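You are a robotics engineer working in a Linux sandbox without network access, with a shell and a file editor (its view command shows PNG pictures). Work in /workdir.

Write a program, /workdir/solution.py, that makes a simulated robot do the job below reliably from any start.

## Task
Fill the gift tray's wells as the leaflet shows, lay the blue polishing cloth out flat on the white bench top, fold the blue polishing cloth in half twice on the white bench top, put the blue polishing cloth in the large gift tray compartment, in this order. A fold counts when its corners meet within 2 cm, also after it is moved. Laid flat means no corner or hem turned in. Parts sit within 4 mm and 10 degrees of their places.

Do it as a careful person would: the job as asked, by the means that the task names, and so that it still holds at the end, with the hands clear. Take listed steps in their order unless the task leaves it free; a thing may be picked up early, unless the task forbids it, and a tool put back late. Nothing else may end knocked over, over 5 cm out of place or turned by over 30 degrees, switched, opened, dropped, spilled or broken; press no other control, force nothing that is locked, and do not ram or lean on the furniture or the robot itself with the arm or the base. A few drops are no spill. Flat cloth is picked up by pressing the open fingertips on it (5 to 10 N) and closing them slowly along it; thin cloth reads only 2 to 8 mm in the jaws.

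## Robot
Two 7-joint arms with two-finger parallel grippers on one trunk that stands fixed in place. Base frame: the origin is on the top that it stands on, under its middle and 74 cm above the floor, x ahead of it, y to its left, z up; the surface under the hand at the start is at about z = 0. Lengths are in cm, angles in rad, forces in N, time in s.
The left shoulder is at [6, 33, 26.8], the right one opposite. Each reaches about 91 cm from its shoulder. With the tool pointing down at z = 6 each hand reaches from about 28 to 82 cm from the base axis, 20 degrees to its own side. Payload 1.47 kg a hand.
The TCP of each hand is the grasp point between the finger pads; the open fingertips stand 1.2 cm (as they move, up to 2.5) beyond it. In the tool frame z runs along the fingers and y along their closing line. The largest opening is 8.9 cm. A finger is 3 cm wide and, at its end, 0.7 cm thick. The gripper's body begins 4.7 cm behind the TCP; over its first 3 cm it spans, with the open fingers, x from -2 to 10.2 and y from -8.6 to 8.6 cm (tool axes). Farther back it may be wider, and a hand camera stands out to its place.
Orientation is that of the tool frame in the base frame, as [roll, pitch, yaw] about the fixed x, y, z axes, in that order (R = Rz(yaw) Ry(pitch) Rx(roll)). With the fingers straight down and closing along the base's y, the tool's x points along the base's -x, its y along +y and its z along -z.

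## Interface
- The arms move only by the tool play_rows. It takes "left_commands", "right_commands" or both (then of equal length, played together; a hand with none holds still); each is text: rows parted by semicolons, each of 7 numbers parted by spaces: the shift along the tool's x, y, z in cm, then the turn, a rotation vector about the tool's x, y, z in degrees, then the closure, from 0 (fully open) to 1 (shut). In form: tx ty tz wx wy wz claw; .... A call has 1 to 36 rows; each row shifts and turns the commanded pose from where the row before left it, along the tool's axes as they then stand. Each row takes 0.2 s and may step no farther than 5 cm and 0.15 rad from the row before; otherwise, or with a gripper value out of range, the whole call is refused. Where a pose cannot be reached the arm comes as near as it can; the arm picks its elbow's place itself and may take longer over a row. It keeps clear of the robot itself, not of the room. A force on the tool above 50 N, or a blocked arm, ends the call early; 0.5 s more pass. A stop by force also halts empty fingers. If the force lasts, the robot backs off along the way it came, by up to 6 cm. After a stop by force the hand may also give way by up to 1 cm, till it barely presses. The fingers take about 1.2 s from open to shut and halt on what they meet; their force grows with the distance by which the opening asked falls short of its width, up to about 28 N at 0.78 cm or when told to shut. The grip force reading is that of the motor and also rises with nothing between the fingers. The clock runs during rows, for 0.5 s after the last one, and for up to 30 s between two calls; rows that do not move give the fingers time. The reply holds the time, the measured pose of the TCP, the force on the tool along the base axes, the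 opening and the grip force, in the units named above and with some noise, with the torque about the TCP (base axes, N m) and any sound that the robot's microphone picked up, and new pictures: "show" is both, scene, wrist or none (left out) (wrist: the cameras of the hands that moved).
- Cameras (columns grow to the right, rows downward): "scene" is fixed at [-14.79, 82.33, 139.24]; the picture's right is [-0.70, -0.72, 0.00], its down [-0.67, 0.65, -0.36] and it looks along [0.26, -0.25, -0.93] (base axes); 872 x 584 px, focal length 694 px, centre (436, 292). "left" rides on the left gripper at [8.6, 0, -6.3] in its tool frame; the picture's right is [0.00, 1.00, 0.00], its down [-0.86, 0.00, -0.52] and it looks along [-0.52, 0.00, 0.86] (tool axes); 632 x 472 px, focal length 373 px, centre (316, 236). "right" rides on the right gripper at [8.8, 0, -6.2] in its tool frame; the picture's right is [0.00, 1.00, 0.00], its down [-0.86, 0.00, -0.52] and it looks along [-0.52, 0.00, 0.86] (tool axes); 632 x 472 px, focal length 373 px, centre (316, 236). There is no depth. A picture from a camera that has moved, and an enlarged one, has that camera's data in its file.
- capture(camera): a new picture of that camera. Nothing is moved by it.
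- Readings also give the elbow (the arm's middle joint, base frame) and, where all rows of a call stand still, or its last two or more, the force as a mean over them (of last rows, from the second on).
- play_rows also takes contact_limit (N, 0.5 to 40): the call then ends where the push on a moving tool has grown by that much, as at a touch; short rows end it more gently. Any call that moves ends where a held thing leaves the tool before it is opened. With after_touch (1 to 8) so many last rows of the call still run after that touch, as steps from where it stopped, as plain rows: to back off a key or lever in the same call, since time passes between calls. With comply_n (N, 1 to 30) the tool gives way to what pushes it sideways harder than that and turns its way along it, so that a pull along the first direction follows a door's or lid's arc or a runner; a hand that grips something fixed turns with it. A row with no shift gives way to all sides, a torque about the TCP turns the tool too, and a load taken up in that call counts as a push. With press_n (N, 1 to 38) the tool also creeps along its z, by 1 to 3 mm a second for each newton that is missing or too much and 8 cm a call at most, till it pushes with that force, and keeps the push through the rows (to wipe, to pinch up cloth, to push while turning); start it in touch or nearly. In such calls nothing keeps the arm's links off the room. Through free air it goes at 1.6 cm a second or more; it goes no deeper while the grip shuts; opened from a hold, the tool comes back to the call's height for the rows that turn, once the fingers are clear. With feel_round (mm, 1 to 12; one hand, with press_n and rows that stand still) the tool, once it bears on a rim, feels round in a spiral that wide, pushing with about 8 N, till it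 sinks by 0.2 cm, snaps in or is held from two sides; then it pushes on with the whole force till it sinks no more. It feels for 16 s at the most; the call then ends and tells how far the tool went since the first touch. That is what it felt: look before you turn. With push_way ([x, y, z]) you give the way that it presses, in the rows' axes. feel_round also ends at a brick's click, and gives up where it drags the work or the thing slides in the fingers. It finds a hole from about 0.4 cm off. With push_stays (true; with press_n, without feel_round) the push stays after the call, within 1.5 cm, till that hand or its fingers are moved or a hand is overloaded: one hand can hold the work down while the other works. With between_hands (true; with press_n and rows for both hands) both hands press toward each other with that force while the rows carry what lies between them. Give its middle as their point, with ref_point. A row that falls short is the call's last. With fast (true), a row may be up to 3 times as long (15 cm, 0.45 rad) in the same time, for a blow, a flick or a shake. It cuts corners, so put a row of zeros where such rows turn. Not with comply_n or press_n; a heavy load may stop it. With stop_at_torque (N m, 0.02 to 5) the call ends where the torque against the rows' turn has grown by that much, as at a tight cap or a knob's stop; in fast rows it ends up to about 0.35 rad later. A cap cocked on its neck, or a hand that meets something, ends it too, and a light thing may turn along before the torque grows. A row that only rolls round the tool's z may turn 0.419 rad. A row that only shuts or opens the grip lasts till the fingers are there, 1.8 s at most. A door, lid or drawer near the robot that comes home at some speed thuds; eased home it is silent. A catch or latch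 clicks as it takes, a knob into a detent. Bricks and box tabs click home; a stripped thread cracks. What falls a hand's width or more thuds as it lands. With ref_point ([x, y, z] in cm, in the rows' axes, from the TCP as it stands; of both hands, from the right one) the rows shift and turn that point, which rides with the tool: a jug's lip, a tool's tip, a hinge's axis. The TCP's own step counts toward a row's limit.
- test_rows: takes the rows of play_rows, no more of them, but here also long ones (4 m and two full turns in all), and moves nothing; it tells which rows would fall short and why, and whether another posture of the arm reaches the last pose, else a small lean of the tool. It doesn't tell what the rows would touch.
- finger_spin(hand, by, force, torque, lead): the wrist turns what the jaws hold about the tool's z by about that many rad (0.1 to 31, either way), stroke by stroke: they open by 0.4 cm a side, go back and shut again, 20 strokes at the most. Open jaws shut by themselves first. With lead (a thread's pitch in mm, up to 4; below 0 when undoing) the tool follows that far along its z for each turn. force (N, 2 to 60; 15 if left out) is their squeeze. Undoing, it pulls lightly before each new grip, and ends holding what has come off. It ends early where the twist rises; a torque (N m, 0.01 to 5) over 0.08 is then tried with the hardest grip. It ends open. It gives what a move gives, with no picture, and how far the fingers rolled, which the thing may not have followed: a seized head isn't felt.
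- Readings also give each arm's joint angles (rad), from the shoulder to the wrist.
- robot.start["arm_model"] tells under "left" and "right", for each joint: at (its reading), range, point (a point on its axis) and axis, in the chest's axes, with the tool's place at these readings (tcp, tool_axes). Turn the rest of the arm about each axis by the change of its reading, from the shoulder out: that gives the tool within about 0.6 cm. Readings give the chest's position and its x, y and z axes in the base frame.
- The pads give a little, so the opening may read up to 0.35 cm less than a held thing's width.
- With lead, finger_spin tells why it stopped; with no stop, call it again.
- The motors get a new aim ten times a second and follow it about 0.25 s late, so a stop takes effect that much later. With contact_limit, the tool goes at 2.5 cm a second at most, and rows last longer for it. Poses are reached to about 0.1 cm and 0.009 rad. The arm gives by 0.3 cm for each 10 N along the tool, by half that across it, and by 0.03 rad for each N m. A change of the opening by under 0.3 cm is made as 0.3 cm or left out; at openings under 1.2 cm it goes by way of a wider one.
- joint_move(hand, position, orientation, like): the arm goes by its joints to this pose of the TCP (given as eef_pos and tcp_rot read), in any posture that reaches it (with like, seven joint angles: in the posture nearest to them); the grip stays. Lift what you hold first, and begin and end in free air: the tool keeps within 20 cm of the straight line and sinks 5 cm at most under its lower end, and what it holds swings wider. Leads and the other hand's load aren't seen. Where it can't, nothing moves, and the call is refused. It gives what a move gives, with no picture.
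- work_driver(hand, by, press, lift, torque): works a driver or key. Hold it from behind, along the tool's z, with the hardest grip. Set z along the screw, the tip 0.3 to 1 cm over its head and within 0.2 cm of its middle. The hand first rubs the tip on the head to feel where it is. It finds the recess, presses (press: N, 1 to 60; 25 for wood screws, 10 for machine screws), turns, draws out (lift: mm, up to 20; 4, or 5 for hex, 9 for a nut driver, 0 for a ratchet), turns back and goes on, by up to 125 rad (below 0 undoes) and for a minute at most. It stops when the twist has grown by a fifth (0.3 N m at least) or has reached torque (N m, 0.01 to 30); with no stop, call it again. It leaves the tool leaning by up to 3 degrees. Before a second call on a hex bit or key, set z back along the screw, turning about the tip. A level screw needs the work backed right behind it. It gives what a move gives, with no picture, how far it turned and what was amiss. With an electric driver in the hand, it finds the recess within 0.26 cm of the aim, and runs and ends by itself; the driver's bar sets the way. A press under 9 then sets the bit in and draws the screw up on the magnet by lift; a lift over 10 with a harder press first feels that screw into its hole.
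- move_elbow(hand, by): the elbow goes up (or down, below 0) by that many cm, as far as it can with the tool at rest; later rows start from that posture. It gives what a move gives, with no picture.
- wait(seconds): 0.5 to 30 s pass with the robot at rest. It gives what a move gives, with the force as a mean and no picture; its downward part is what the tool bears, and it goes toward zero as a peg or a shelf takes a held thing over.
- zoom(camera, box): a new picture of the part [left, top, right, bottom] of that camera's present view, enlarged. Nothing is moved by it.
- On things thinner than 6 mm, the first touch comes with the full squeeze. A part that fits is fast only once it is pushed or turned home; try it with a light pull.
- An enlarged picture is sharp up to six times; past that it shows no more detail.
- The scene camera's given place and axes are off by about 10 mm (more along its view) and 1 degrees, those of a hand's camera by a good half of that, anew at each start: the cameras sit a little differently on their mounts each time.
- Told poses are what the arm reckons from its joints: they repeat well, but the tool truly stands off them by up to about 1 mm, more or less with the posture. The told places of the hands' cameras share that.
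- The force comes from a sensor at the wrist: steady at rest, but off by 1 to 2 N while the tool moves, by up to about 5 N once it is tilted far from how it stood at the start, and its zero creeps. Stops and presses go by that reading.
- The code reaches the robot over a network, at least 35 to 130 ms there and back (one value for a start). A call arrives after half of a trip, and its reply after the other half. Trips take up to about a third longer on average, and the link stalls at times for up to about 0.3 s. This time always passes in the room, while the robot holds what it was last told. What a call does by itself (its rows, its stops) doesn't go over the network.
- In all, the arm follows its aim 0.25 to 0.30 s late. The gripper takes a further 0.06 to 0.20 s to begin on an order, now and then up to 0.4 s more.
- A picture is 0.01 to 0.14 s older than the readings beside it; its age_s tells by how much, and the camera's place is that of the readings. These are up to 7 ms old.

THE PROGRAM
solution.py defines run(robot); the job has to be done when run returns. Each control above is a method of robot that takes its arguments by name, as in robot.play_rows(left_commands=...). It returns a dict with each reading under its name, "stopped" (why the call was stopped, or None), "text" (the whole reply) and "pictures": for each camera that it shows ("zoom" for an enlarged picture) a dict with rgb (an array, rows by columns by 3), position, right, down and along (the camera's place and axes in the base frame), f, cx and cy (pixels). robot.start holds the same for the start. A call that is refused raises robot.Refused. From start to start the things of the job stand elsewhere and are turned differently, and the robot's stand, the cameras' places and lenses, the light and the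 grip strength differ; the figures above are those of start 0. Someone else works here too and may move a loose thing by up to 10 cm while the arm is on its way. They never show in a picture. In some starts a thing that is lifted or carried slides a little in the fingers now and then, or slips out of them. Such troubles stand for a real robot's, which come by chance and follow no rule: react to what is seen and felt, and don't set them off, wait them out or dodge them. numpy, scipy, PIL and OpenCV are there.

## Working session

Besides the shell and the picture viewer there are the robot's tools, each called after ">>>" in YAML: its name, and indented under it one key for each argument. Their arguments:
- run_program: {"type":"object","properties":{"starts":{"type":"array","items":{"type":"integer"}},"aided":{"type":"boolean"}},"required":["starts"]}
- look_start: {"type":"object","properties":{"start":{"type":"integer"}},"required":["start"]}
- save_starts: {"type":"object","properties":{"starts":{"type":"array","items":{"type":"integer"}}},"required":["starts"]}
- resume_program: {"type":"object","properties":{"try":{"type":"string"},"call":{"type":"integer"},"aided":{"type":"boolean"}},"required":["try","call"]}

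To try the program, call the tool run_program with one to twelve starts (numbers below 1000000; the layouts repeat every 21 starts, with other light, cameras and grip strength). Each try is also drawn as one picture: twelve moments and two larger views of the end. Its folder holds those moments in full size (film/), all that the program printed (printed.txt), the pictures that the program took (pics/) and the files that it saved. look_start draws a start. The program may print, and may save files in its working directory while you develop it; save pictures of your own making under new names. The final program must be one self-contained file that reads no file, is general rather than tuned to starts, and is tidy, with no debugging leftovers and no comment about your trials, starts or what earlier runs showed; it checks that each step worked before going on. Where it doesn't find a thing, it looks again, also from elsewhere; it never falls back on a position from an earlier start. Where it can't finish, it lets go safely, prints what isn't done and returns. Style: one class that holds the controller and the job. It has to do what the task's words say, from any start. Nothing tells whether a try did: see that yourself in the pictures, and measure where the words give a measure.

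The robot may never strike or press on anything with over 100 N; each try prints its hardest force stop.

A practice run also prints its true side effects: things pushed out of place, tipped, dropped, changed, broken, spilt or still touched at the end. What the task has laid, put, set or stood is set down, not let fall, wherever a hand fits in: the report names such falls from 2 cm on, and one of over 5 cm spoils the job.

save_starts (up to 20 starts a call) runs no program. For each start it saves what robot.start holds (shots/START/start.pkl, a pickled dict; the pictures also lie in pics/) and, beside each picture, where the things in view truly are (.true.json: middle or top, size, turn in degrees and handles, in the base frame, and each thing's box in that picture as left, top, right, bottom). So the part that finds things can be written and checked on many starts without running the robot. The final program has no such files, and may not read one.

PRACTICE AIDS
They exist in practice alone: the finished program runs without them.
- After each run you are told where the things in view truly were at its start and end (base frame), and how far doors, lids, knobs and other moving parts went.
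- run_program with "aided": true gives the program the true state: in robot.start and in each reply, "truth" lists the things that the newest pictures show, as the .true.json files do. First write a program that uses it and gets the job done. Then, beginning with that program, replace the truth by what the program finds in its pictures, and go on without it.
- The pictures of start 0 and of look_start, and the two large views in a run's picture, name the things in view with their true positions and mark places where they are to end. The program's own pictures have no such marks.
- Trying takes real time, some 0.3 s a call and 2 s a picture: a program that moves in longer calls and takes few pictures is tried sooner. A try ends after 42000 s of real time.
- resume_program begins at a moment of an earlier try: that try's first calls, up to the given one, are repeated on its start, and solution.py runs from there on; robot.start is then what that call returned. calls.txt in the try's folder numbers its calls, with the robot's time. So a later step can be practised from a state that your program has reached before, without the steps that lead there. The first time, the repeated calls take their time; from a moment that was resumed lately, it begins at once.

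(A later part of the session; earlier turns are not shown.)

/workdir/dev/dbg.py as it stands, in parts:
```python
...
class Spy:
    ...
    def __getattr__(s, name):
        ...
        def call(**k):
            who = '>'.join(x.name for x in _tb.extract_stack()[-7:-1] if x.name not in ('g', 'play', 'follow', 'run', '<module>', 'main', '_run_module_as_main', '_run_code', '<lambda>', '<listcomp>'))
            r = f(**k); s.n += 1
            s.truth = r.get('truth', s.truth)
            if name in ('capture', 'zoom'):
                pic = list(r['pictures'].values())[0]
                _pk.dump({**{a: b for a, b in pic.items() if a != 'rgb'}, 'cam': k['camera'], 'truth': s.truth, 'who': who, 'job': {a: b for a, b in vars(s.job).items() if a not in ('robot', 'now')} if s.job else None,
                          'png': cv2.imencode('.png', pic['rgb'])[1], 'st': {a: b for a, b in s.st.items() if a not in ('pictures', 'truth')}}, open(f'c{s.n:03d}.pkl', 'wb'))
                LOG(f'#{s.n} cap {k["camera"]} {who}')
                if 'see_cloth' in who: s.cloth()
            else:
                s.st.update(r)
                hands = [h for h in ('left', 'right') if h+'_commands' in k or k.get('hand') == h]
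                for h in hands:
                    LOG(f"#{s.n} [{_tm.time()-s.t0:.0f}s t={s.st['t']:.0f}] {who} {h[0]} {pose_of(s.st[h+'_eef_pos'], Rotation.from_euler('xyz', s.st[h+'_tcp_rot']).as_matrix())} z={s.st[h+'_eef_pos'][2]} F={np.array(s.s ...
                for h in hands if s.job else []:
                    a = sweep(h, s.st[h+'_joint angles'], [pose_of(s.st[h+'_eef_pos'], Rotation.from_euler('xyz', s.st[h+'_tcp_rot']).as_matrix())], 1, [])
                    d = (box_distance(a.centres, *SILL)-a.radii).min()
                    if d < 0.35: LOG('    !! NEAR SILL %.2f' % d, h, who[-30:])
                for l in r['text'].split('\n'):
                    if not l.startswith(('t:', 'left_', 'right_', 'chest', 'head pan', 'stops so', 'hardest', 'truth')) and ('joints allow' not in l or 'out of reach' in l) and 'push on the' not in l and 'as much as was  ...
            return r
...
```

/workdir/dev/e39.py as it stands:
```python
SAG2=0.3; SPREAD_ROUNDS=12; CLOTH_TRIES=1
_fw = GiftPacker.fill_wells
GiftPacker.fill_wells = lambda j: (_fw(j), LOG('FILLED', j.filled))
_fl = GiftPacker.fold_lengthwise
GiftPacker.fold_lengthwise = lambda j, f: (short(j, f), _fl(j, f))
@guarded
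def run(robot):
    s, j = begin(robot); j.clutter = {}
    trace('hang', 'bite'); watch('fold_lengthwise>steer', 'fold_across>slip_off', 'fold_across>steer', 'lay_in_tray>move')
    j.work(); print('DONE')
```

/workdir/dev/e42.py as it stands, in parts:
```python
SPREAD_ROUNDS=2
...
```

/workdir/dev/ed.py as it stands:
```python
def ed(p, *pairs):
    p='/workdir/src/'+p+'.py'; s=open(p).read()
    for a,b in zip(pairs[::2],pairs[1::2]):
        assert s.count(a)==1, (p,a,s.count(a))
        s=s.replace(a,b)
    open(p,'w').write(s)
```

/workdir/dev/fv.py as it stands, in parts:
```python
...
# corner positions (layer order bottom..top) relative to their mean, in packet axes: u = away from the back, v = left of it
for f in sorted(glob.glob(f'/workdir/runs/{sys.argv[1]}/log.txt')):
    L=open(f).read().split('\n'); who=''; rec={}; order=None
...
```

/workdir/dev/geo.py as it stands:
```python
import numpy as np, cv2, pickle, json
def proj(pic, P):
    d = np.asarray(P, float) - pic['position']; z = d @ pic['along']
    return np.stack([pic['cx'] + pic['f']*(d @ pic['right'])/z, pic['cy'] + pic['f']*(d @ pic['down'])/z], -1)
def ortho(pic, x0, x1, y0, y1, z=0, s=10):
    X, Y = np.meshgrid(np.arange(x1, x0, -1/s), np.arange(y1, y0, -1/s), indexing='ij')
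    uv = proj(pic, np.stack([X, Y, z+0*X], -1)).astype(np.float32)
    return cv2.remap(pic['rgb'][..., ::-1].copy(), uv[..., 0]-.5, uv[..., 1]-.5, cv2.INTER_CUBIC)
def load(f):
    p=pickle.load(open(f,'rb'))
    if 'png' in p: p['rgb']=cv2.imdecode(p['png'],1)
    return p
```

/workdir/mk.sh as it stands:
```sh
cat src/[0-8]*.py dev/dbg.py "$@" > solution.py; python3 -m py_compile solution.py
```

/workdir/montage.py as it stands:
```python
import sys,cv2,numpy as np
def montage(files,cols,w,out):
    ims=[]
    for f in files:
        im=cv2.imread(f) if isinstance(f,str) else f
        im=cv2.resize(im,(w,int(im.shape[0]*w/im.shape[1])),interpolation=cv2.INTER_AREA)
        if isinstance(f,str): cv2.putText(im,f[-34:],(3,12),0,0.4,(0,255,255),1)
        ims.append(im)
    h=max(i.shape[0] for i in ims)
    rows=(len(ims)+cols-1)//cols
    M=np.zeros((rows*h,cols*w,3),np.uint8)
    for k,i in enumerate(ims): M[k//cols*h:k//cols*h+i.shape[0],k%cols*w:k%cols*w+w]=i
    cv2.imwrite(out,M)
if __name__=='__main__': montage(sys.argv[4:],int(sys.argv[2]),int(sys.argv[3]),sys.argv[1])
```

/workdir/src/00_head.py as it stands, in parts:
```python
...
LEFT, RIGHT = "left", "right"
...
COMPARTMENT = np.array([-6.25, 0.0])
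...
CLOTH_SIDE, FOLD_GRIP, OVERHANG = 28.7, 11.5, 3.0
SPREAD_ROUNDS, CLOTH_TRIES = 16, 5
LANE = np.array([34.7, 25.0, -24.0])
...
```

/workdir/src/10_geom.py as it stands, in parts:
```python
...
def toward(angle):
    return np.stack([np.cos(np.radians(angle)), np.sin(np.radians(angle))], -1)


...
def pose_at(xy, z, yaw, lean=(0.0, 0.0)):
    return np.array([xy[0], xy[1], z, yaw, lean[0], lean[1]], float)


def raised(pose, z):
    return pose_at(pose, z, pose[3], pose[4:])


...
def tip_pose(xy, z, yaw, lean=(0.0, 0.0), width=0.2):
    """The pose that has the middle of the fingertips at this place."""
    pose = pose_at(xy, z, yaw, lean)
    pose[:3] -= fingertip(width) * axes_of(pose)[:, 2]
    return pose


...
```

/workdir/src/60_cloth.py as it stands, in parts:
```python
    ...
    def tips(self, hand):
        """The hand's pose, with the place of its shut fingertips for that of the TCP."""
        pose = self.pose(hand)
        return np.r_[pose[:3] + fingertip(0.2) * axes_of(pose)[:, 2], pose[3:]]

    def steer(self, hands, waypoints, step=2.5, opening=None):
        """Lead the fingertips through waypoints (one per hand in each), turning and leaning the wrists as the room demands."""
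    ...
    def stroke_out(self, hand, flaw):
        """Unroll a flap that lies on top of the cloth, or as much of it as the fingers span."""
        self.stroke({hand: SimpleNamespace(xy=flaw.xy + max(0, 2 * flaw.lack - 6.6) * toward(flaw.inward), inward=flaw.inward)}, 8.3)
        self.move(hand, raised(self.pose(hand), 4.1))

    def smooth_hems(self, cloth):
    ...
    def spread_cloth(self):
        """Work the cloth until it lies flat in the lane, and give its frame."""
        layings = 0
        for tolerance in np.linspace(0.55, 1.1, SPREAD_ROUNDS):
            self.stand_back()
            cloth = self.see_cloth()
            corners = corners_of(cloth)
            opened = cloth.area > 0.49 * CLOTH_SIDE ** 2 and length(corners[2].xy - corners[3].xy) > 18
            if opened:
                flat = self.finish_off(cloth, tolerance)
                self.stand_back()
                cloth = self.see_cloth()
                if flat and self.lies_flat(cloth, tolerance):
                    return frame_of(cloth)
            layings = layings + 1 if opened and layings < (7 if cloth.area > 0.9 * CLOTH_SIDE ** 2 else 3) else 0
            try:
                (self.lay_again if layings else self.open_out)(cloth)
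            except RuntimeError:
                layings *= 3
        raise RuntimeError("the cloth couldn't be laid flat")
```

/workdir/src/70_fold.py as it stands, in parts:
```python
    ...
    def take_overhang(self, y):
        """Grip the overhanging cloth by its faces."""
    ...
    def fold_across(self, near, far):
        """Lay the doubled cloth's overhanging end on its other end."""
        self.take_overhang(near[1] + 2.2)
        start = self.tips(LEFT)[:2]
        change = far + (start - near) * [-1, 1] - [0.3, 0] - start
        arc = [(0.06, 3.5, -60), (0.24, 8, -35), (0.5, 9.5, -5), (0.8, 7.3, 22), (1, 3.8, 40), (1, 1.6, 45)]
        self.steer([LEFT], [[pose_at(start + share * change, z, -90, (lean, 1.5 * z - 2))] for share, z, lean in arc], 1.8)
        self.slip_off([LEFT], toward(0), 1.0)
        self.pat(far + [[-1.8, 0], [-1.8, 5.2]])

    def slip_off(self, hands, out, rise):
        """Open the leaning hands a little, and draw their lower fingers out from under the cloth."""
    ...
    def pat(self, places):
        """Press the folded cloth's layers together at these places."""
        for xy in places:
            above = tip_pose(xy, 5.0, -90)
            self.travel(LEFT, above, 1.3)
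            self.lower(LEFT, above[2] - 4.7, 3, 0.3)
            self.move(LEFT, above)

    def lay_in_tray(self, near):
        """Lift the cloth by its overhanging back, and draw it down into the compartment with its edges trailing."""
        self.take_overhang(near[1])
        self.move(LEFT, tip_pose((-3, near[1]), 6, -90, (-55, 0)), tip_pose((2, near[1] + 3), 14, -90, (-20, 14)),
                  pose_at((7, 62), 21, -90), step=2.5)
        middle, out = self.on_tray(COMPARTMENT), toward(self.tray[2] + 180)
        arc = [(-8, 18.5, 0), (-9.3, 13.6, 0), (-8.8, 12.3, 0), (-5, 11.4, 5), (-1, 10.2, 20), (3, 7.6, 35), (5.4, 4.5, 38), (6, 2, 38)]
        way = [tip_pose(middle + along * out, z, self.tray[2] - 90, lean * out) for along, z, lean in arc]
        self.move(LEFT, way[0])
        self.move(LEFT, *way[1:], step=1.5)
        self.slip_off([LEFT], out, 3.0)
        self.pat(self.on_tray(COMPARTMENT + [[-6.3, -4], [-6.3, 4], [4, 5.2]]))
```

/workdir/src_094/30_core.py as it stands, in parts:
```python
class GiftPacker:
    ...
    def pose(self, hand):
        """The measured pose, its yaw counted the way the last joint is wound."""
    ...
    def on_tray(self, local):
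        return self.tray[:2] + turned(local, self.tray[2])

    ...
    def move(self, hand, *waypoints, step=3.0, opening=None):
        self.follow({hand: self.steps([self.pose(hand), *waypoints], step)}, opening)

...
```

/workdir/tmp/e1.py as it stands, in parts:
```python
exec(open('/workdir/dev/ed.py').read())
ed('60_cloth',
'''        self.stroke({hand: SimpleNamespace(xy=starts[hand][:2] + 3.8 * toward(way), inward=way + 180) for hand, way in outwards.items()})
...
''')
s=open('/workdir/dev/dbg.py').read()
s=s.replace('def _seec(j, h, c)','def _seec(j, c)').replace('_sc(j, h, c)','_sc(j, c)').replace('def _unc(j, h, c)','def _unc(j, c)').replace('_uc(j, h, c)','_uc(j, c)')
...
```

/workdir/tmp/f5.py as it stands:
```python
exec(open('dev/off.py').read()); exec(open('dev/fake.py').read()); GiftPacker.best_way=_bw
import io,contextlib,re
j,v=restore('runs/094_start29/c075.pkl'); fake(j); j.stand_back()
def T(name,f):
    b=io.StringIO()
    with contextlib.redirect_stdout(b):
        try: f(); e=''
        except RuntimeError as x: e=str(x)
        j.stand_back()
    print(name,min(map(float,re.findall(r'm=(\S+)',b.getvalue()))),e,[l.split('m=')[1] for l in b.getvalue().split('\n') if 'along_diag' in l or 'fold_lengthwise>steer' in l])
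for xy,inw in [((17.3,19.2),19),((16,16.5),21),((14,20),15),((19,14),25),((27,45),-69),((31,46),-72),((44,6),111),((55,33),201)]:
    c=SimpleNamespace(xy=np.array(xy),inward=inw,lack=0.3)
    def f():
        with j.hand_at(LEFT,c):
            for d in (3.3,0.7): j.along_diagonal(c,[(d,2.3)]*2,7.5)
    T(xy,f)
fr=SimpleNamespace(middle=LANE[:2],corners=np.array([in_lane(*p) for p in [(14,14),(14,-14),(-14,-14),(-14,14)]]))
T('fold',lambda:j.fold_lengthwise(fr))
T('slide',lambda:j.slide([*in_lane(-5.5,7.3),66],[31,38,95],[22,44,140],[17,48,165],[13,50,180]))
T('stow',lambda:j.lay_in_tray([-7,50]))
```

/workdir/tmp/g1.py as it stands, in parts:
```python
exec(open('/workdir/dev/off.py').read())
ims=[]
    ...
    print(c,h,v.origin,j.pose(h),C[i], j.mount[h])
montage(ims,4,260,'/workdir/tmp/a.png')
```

>>> resume_program:
  try: "081_start29"
  call: 260
  aided: true

```text
start 29: the program ran to its end; ended at 1121 s after 297 calls; force stops 0; side effects: none; picture: runs/095_start29/film.png
truly, at the start (base frame, cm): gift tray middle [14.2, 80.5, 1.1], turned -94.0 degrees; napkin ring middle [25.6, 55.0, 1.4], turned -91.0 degrees; thimble middle [38.7, 29.5, 1.4], turned -56.0 degrees; napkin ring middle [37.0, 64.6, 1.4], turned -52.0 degrees; pill pot middle [31.5, 32.2, 1.6], turned -99.0 degrees; polish phial middle [35.2, 48.3, 2.6], turned -126.0 degrees; brooch mount middle [14.2, 96.0, 1.3], turned -99.0 degrees; blue polishing cloth middle [19.5, 44.7, 1.6], its own corners [[13.6, 49.4, 0.1], [9.6, 43.4, 1.0], [29.2, 41.0, 0.1], [22.7, 53.4, 0.1]], 26% lying open; large gift tray compartment top [7.9, 80.9, 0.4], turned -94.0 degrees
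truly, at the end (base frame, cm): gift tray middle [14.2, 80.5, 1.1], turned -94.0 degrees; napkin ring middle [21.3, 86.4, 1.9], turned -105.0 degrees; thimble middle [20.8, 79.9, 1.9], turned -70.0 degrees; napkin ring middle [20.3, 73.7, 1.9], turned -67.0 degrees; pill pot middle [27.3, 85.8, 2.1], turned -130.0 degrees; polish phial middle [26.9, 79.4, 3.1], turned -126.0 degrees; brooch mount middle [26.4, 73.1, 1.8], turned -95.0 degrees; blue polishing cloth middle [6.7, 81.4, 1.1], its own corners [[14.1, 85.5, 0.6], [13.7, 87.8, 1.0], [14.4, 87.7, 0.6], [14.0, 87.0, 0.6]], 26% lying open; white bench top top [29.6, 19.2, 0.0], turned -90.0 degrees; large gift tray compartment top [8.0, 80.9, 0.4], turned -94.0 degrees; yellow t-shirt middle [19.9, -7.1, 3.2], its own corners (two of the hem, then the upper outer ends) [[12.0, -7.5, 0.1], [19.2, -6.7, 0.1], [24.8, -16.9, 0.1], [14.4, 0.6, 0.1]], the middle of its top edge [28.3, -9.3, 0.5], 20% lying open; leaflet middle [51.9, 72.7, 13.3], turned -87.0 degrees
DONE
```

```bash
cd /workdir; python3 dev/su.py '095_*'; python3 dev/fv.py '095_*'; grep -A400 '^SHORT' runs/095_start29/log.txt | grep -E '^(SHORT|CLOTH|TRAY)' | cut -c1-100 | uniq; cat > dev/fp.py <<'E'
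exec(open('/workdir/dev/off.py').read())
# pictures after the last spread: RUN_start regex cols width
import re
ims=[]
for d in sorted(glob.glob(f'/workdir/runs/{sys.argv[1]}')):
  for f in sorted(glob.glob(d+'/c*.pkl'),key=lambda f:int(f.split('/c')[-1][:-4])):
    w=pickle.load(open(f,'rb'))['who']
    if re.search(sys.argv[2],w):
        im=load(f)['rgb'][...,::-1].copy(); cv2.putText(im,d.split('start')[-1]+' '+f.split('/')[-1][:-4],(5,30),0,1,(0,0,255),2); ims.append(im)
montage(ims,int(sys.argv[3]),int(sys.argv[4]),'/workdir/tmp/a.png')
E
python3 dev/fp.py 095_start29 'fold_|see_folded' 4 330
```

```text
== 29 [#4 0.90 m25.1 k2.1 s1.3] 0:2.0 0:2.5 0:2.8 0:3.6 0:2.4 [#40 1.02 m28.2 k0.3 s0.7] FL(1.0,1.1|c1 1.0,1.7) U FL(0.4,1.2|c1 0.5,1.2) FR(0.1,0.4|c0 0.1,0.6) [#75 1.02 m28.5 k0.0 s0.7] NL(0.1,0.1|c2 0.1,0.1) NR(0.6,0.4|c3 0.6,0.6) LAY [#119 0.98 m27.2 k0.2 s0.8] FL(0.3,0.6|c2 0.3,0.8) FR(0.5,0.6|c3 0.5,0.9) -45:0.5 <NEAR SILL -0.58 left _smooth>stroke_out>move> FR(0.4,0.7|c3 0.5,0.8) [#153 0.98 m27.3 k0.2 s0.7] NL(0.3,-0.2|c1 0.3,0.1) NR(0.2,0.6|c0 1.0,0.1) [#176 0.98 m27.2 k0.3 s0.7] FOLD [#297 0.28]
29 hshs bench u  0.2 -0.3  0.4 -0.3 v -0.4 -0.3  0.4  0.4 z 0.1 0.1 0.1 0.7 | tray u  0.2 -0.0  0.3 -0.4 v -1.5 -0.0  0.7  0.8 z 0.6 0.6 0.6 1.0
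SHORT c2 0.1 z0.8 | c3 0.2 z0.8 | c0 0.5 z0.1 | c1 0.3 z0.1
CLOTH [[26.3, 12.6, 0.4], [38.3, 38.5, 0.1], [49.3, 33.8, 0.7], [37.6, 8.6, 0.1]] open 0.43 top 11.1
CLOTH [[31.8, 9.9, 0.1], [43.7, 36.5, 0.4], [43.9, 36.4, 0.9], [32.2, 11.8, 1.2]] open 0.47 top 2.8
CLOTH [[31.8, 9.8, 0.1], [43.6, 36.5, 0.5], [43.8, 36.4, 1.0], [32.2, 11.7, 1.2]] open 0.5 top 1.7
CLOTH [[36.4, 51.9, 0.1], [8.0, 58.4, 0.2], [7.6, 58.8, 0.8], [34.5, 52.1, 1.1]] open 0.49 top 1.8
CLOTH [[22.8, 57.6, 0.1], [-6.4, 56.7, 0.2], [-6.9, 56.9, 1.0], [21.0, 57.3, 1.2]] open 0.5 top 1.3
CLOTH [[22.0, 57.8, 0.1], [-6.9, 56.8, -0.2], [-7.5, 57.0, 0.5], [20.2, 57.4, 1.2]] open 0.5 top 1.4
CLOTH [[22.0, 57.8, 0.1], [21.4, 57.6, 2.2], [22.0, 58.0, 2.0], [21.2, 57.4, 0.7]] open 0.25 top 3.3
CLOTH [[22.0, 57.8, 0.1], [21.5, 58.3, 1.1], [22.1, 58.5, 0.6], [21.4, 57.6, 0.2]] open 0.26 top 1.8
CLOTH [[22.0, 57.7, 0.1], [21.4, 58.4, 0.6], [22.1, 58.6, 0.1], [21.5, 57.8, 0.1]] open 0.26 top 1.8
TRAY [13.94 80.47 -4.38]
CLOTH [[7.3, 56.7, 0.1], [6.8, 57.5, 0.7], [7.5, 57.5, 0.1], [6.8, 56.8, 0.1]] open 0.27 top 1.6
CLOTH [[4.6, 67.4, 5.7], [6.7, 68.5, 6.2], [6.1, 68.6, 5.4], [6.2, 67.8, 6.0]] open 0.07 top 20.7
CLOTH [[13.8, 85.9, 5.7], [16.3, 87.0, 6.3], [15.7, 87.1, 5.5], [15.6, 86.3, 6.0]] open 0.07 top 20.
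CLOTH [[14.1, 85.5, 0.6], [14.0, 87.5, 1.4], [14.5, 87.7, 1.1], [13.9, 86.8, 0.8]] open 0.24 top 3.8
CLOTH [[14.1, 85.5, 0.6], [13.7, 87.6, 1.4], [14.3, 87.7, 1.2], [13.9, 86.9, 0.9]] open 0.26 top 2.8
CLOTH [[14.1, 85.5, 0.6], [13.7, 87.6, 1.4], [14.4, 87.7, 1.1], [13.9, 86.9, 0.8]] open 0.26 top 2.8
CLOTH [[14.1, 85.5, 0.6], [13.7, 87.8, 1.0], [14.4, 87.7, 0.6], [14.0, 87.0, 0.6]] open 0.26 top 2.7
```

View /workdir/tmp/a.png

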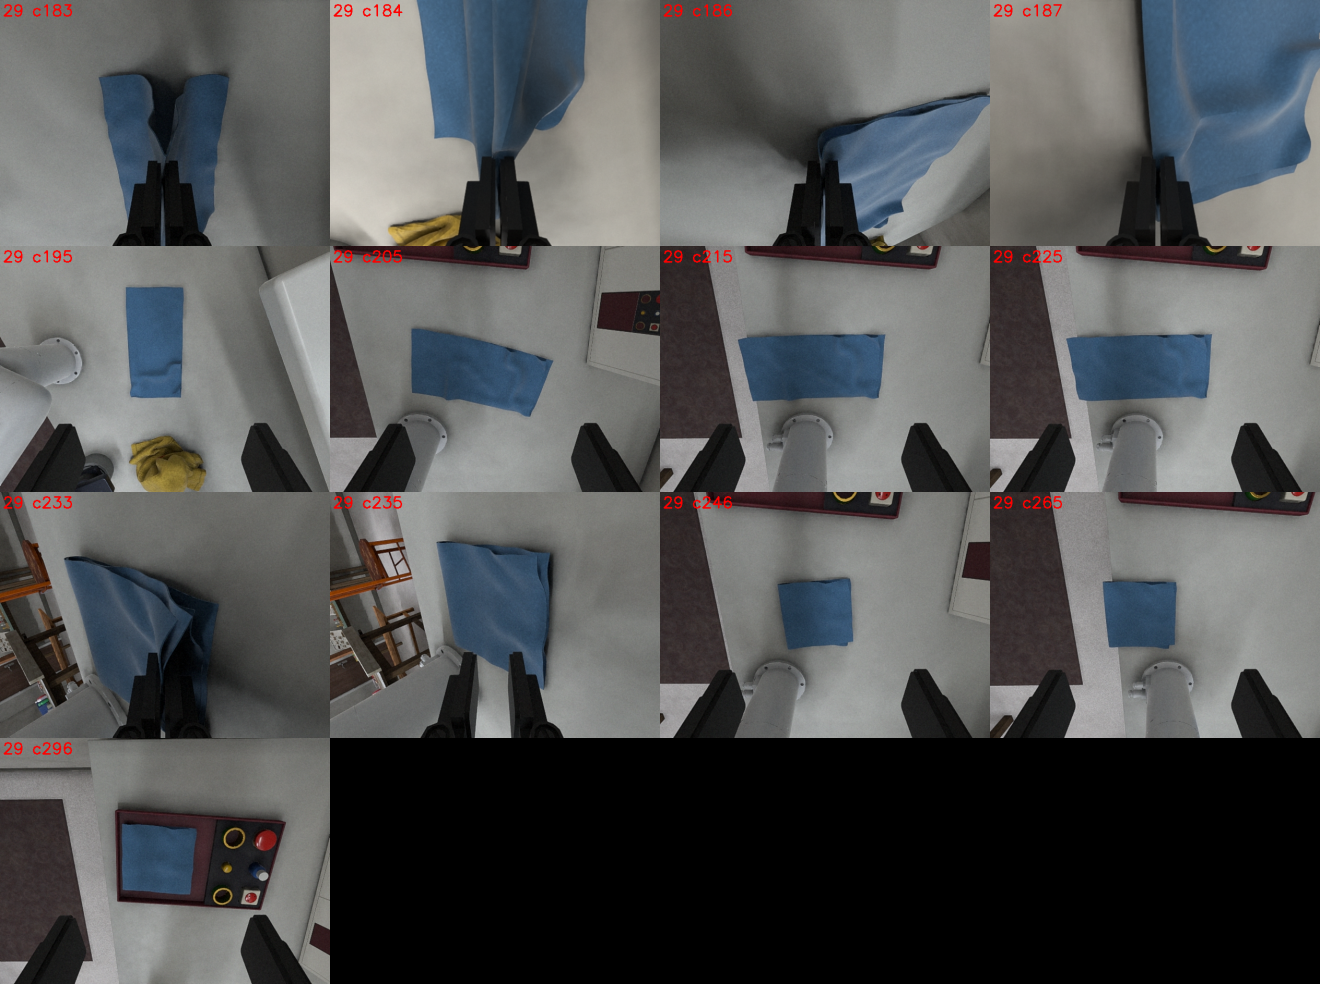

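```bash
cd /workdir; python3 - <<'E'
import glob,json
out=[]
for f in sorted(glob.glob('/workdir/shots/*/pics/*scene.true.json')):
    T=json.load(open(f)); T=T if isinstance(T,list) else T.get('things',T)
    for t in T:
        if t['name']=='gift tray': out.append((int(f.split('/')[3]),t['middle'][:2],[v for k,v in t.items() if 'turn' in k][0]))
print(sorted(out)[:21])
E
python3 - <<'E'
exec(open('/workdir/dev/ed.py').read())
ed('60_cloth','        self.move(hand, raised(self.pose(hand), 4.1))\n','        self.steer([hand], [[raised(self.tips(hand), 2.9)]])\n',
'np.linspace(0.55, 1.1, SPREAD_ROUNDS)','np.linspace(0.65, 1.3, SPREAD_ROUNDS)')
ed('00_head','= 16, 5','= 14, 4')
s=open('/workdir/src/70_fold.py').read()
a=s.index('    def lay_in_tray')
s=s[:a]+'''    def lay_in_tray(self, near):
        """Lift the cloth by its overhanging back, and draw it down into the compartment with its corners trailing."""
        y = near[1] + CORNER_SIDE
        self.take_overhang(y)
        self.move(LEFT, tip_pose((-3, y), 6, -90, (-55, 0)), tip_pose((2, y + 3), 14, -90, (-20, 14)), pose_at((7, 62), 21, -90), step=2.5)
        out = toward(self.tray[2] + 180)
        arc = [(8, 1, 18.5, 0), (9.3, 1, 13.6, 0), (8.8, 1, 12.3, 0), (5, 0.8, 11.4, 5), (1, 0.4, 10.2, 20),
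               (-3, -0.1, 7.6, 35), (-5.4, -0.5, 4.5, 38), (-6, -0.7, 2, 38)]
        way = [tip_pose(self.on_tray(COMPARTMENT + [x, CORNER_SIDE + aside]), z, self.tray[2] - 90, lean * out) for x, aside, z, lean in arc]
        self.move(LEFT, way[0])
        self.move(LEFT, *way[1:], step=1.5)
        self.slip_off([LEFT], out, 3.0)
        self.pat(self.on_tray(COMPARTMENT + [[-6.3, -4], [-6.3, 4], [4, 4.7]]))
'''
s=s.replace('near[1] + 2.2','near[1] + CORNER_SIDE')
open('/workdir/src/70_fold.py','w').write(s)
ed('00_head','SPREAD_ROUNDS, CLOTH_TRIES','CORNER_SIDE = 2.3  # how far off its middle, toward its loose corners, the folded cloth is gripped\nSPREAD_ROUNDS, CLOTH_TRIES')
s=open('/workdir/dev/dbg.py').read()
s=s.replace("            r = f(**k); s.n += 1\n","            if _tm.time()-s.t0 > CAP: raise TimeoutError('cap')\n            r = f(**k); s.n += 1\n")+'CAP = 4000\n'
open('/workdir/dev/dbg.py','w').write(s)
E
sed -i 1d dev/e39.py; cat > tmp/f7.py <<'E'
exec(open('tmp/f5.py').read().split('for xy,inw')[0])
j.clutter_distance=lambda p,i=(): np.full(p.shape[:-1],99.)
j.leaflet=None
for t in [(14,86,-10),(14,80,-4),(20,65,5),(16,65,8),(14,70,8)]:
    j.tray=np.array(t,float); T(t,lambda:j.lay_in_tray([-7,48]))
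E
python3 tmp/f7.py | tail -5
```

```text
(14, 86, -10) -0.7 no clear way for the left hand []
(14, 80, -4) 3.8  []
(20, 65, 5) 2.3  []
(16, 65, 8) 2.1  []
(14, 70, 8) 3.8  []Traceback (most recent call last):
  File "<stdin>", line 6, in <module>
KeyError: 'middle'
```

```bash
cd /workdir; grep -c CORNER_SIDE src/70_fold.py src/00_head.py; head -3 dev/e39.py; tail -2 dev/dbg.py; python3 - <<'E'
import glob,pickle,numpy as np
out={}
for d in glob.glob('/workdir/runs/0[6-9]*_start*'):
    fs=sorted(glob.glob(d+'/c1[5-9]*.pkl'))
    if fs:
        t=pickle.load(open(fs[-1],'rb'))['job']['tray']
        if t is not None: out[int(d.split('start')[-1])]=tuple(np.round(t).astype(int).tolist())
print(sorted(out.items(),key=lambda k:k[1][1]))
E
```

```text
src/70_fold.py:3
src/00_head.py:1
_fw = GiftPacker.fill_wells
GiftPacker.fill_wells = lambda j: (_fw(j), LOG('FILLED', j.filled))
_fl = GiftPacker.fold_lengthwise
def find_tray(v): r = _ft(v); LOG('TRAY', r); return r
CAP = 4000
[(48, (14, 67, 12)), (27, (14, 67, 12)), (6, (14, 67, 12)), (39, (15, 69, 9)), (18, (15, 69, 9)), (12, (15, 70, 1)), (33, (15, 70, 1)), (15, (16, 70, 3)), (41, (17, 71, -1)), (14, (15, 71, -2)), (36, (16, 71, 3)), (16, (16, 73, -3)), (37, (16, 73, -3)), (47, (14, 74, -6)), (5, (14, 74, -6)), (9, (15, 74, 15)), (22, (14, 76, 1)), (1, (14, 76, 1)), (43, (14, 76, 1)), (17, (16, 77, -3)), (38, (16, 77, -3)), (11, (15, 78, -1)), (19, (14, 78, 9)), (40, (14, 78, 8)), (2, (17, 79, 0)), (44, (17, 79, 0)), (45, (25, 80, -2)), (4, (17, 80, 4)), (3, (25, 80, -2)), (49, (21, 80, 1)), (7, (21, 80, 1)), (29, (14, 80, -4)), (0, (23, 80, 2)), (13, (23, 80, -5)), (8, (14, 80, -4)), (50, (14, 80, -4)), (25, (17, 80, 4)), (42, (23, 80, 2)), (46, (17, 80, 4)), (10, (25, 80, 0)), (31, (25, 80, 0)), (34, (23, 80, -4))]
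```

```bash
cd /workdir; sh mk.sh dev/e39.py; cp -r src src_096; python3 -m pyflakes solution.py 2>/dev/null | head
```

```text
(no output)
```

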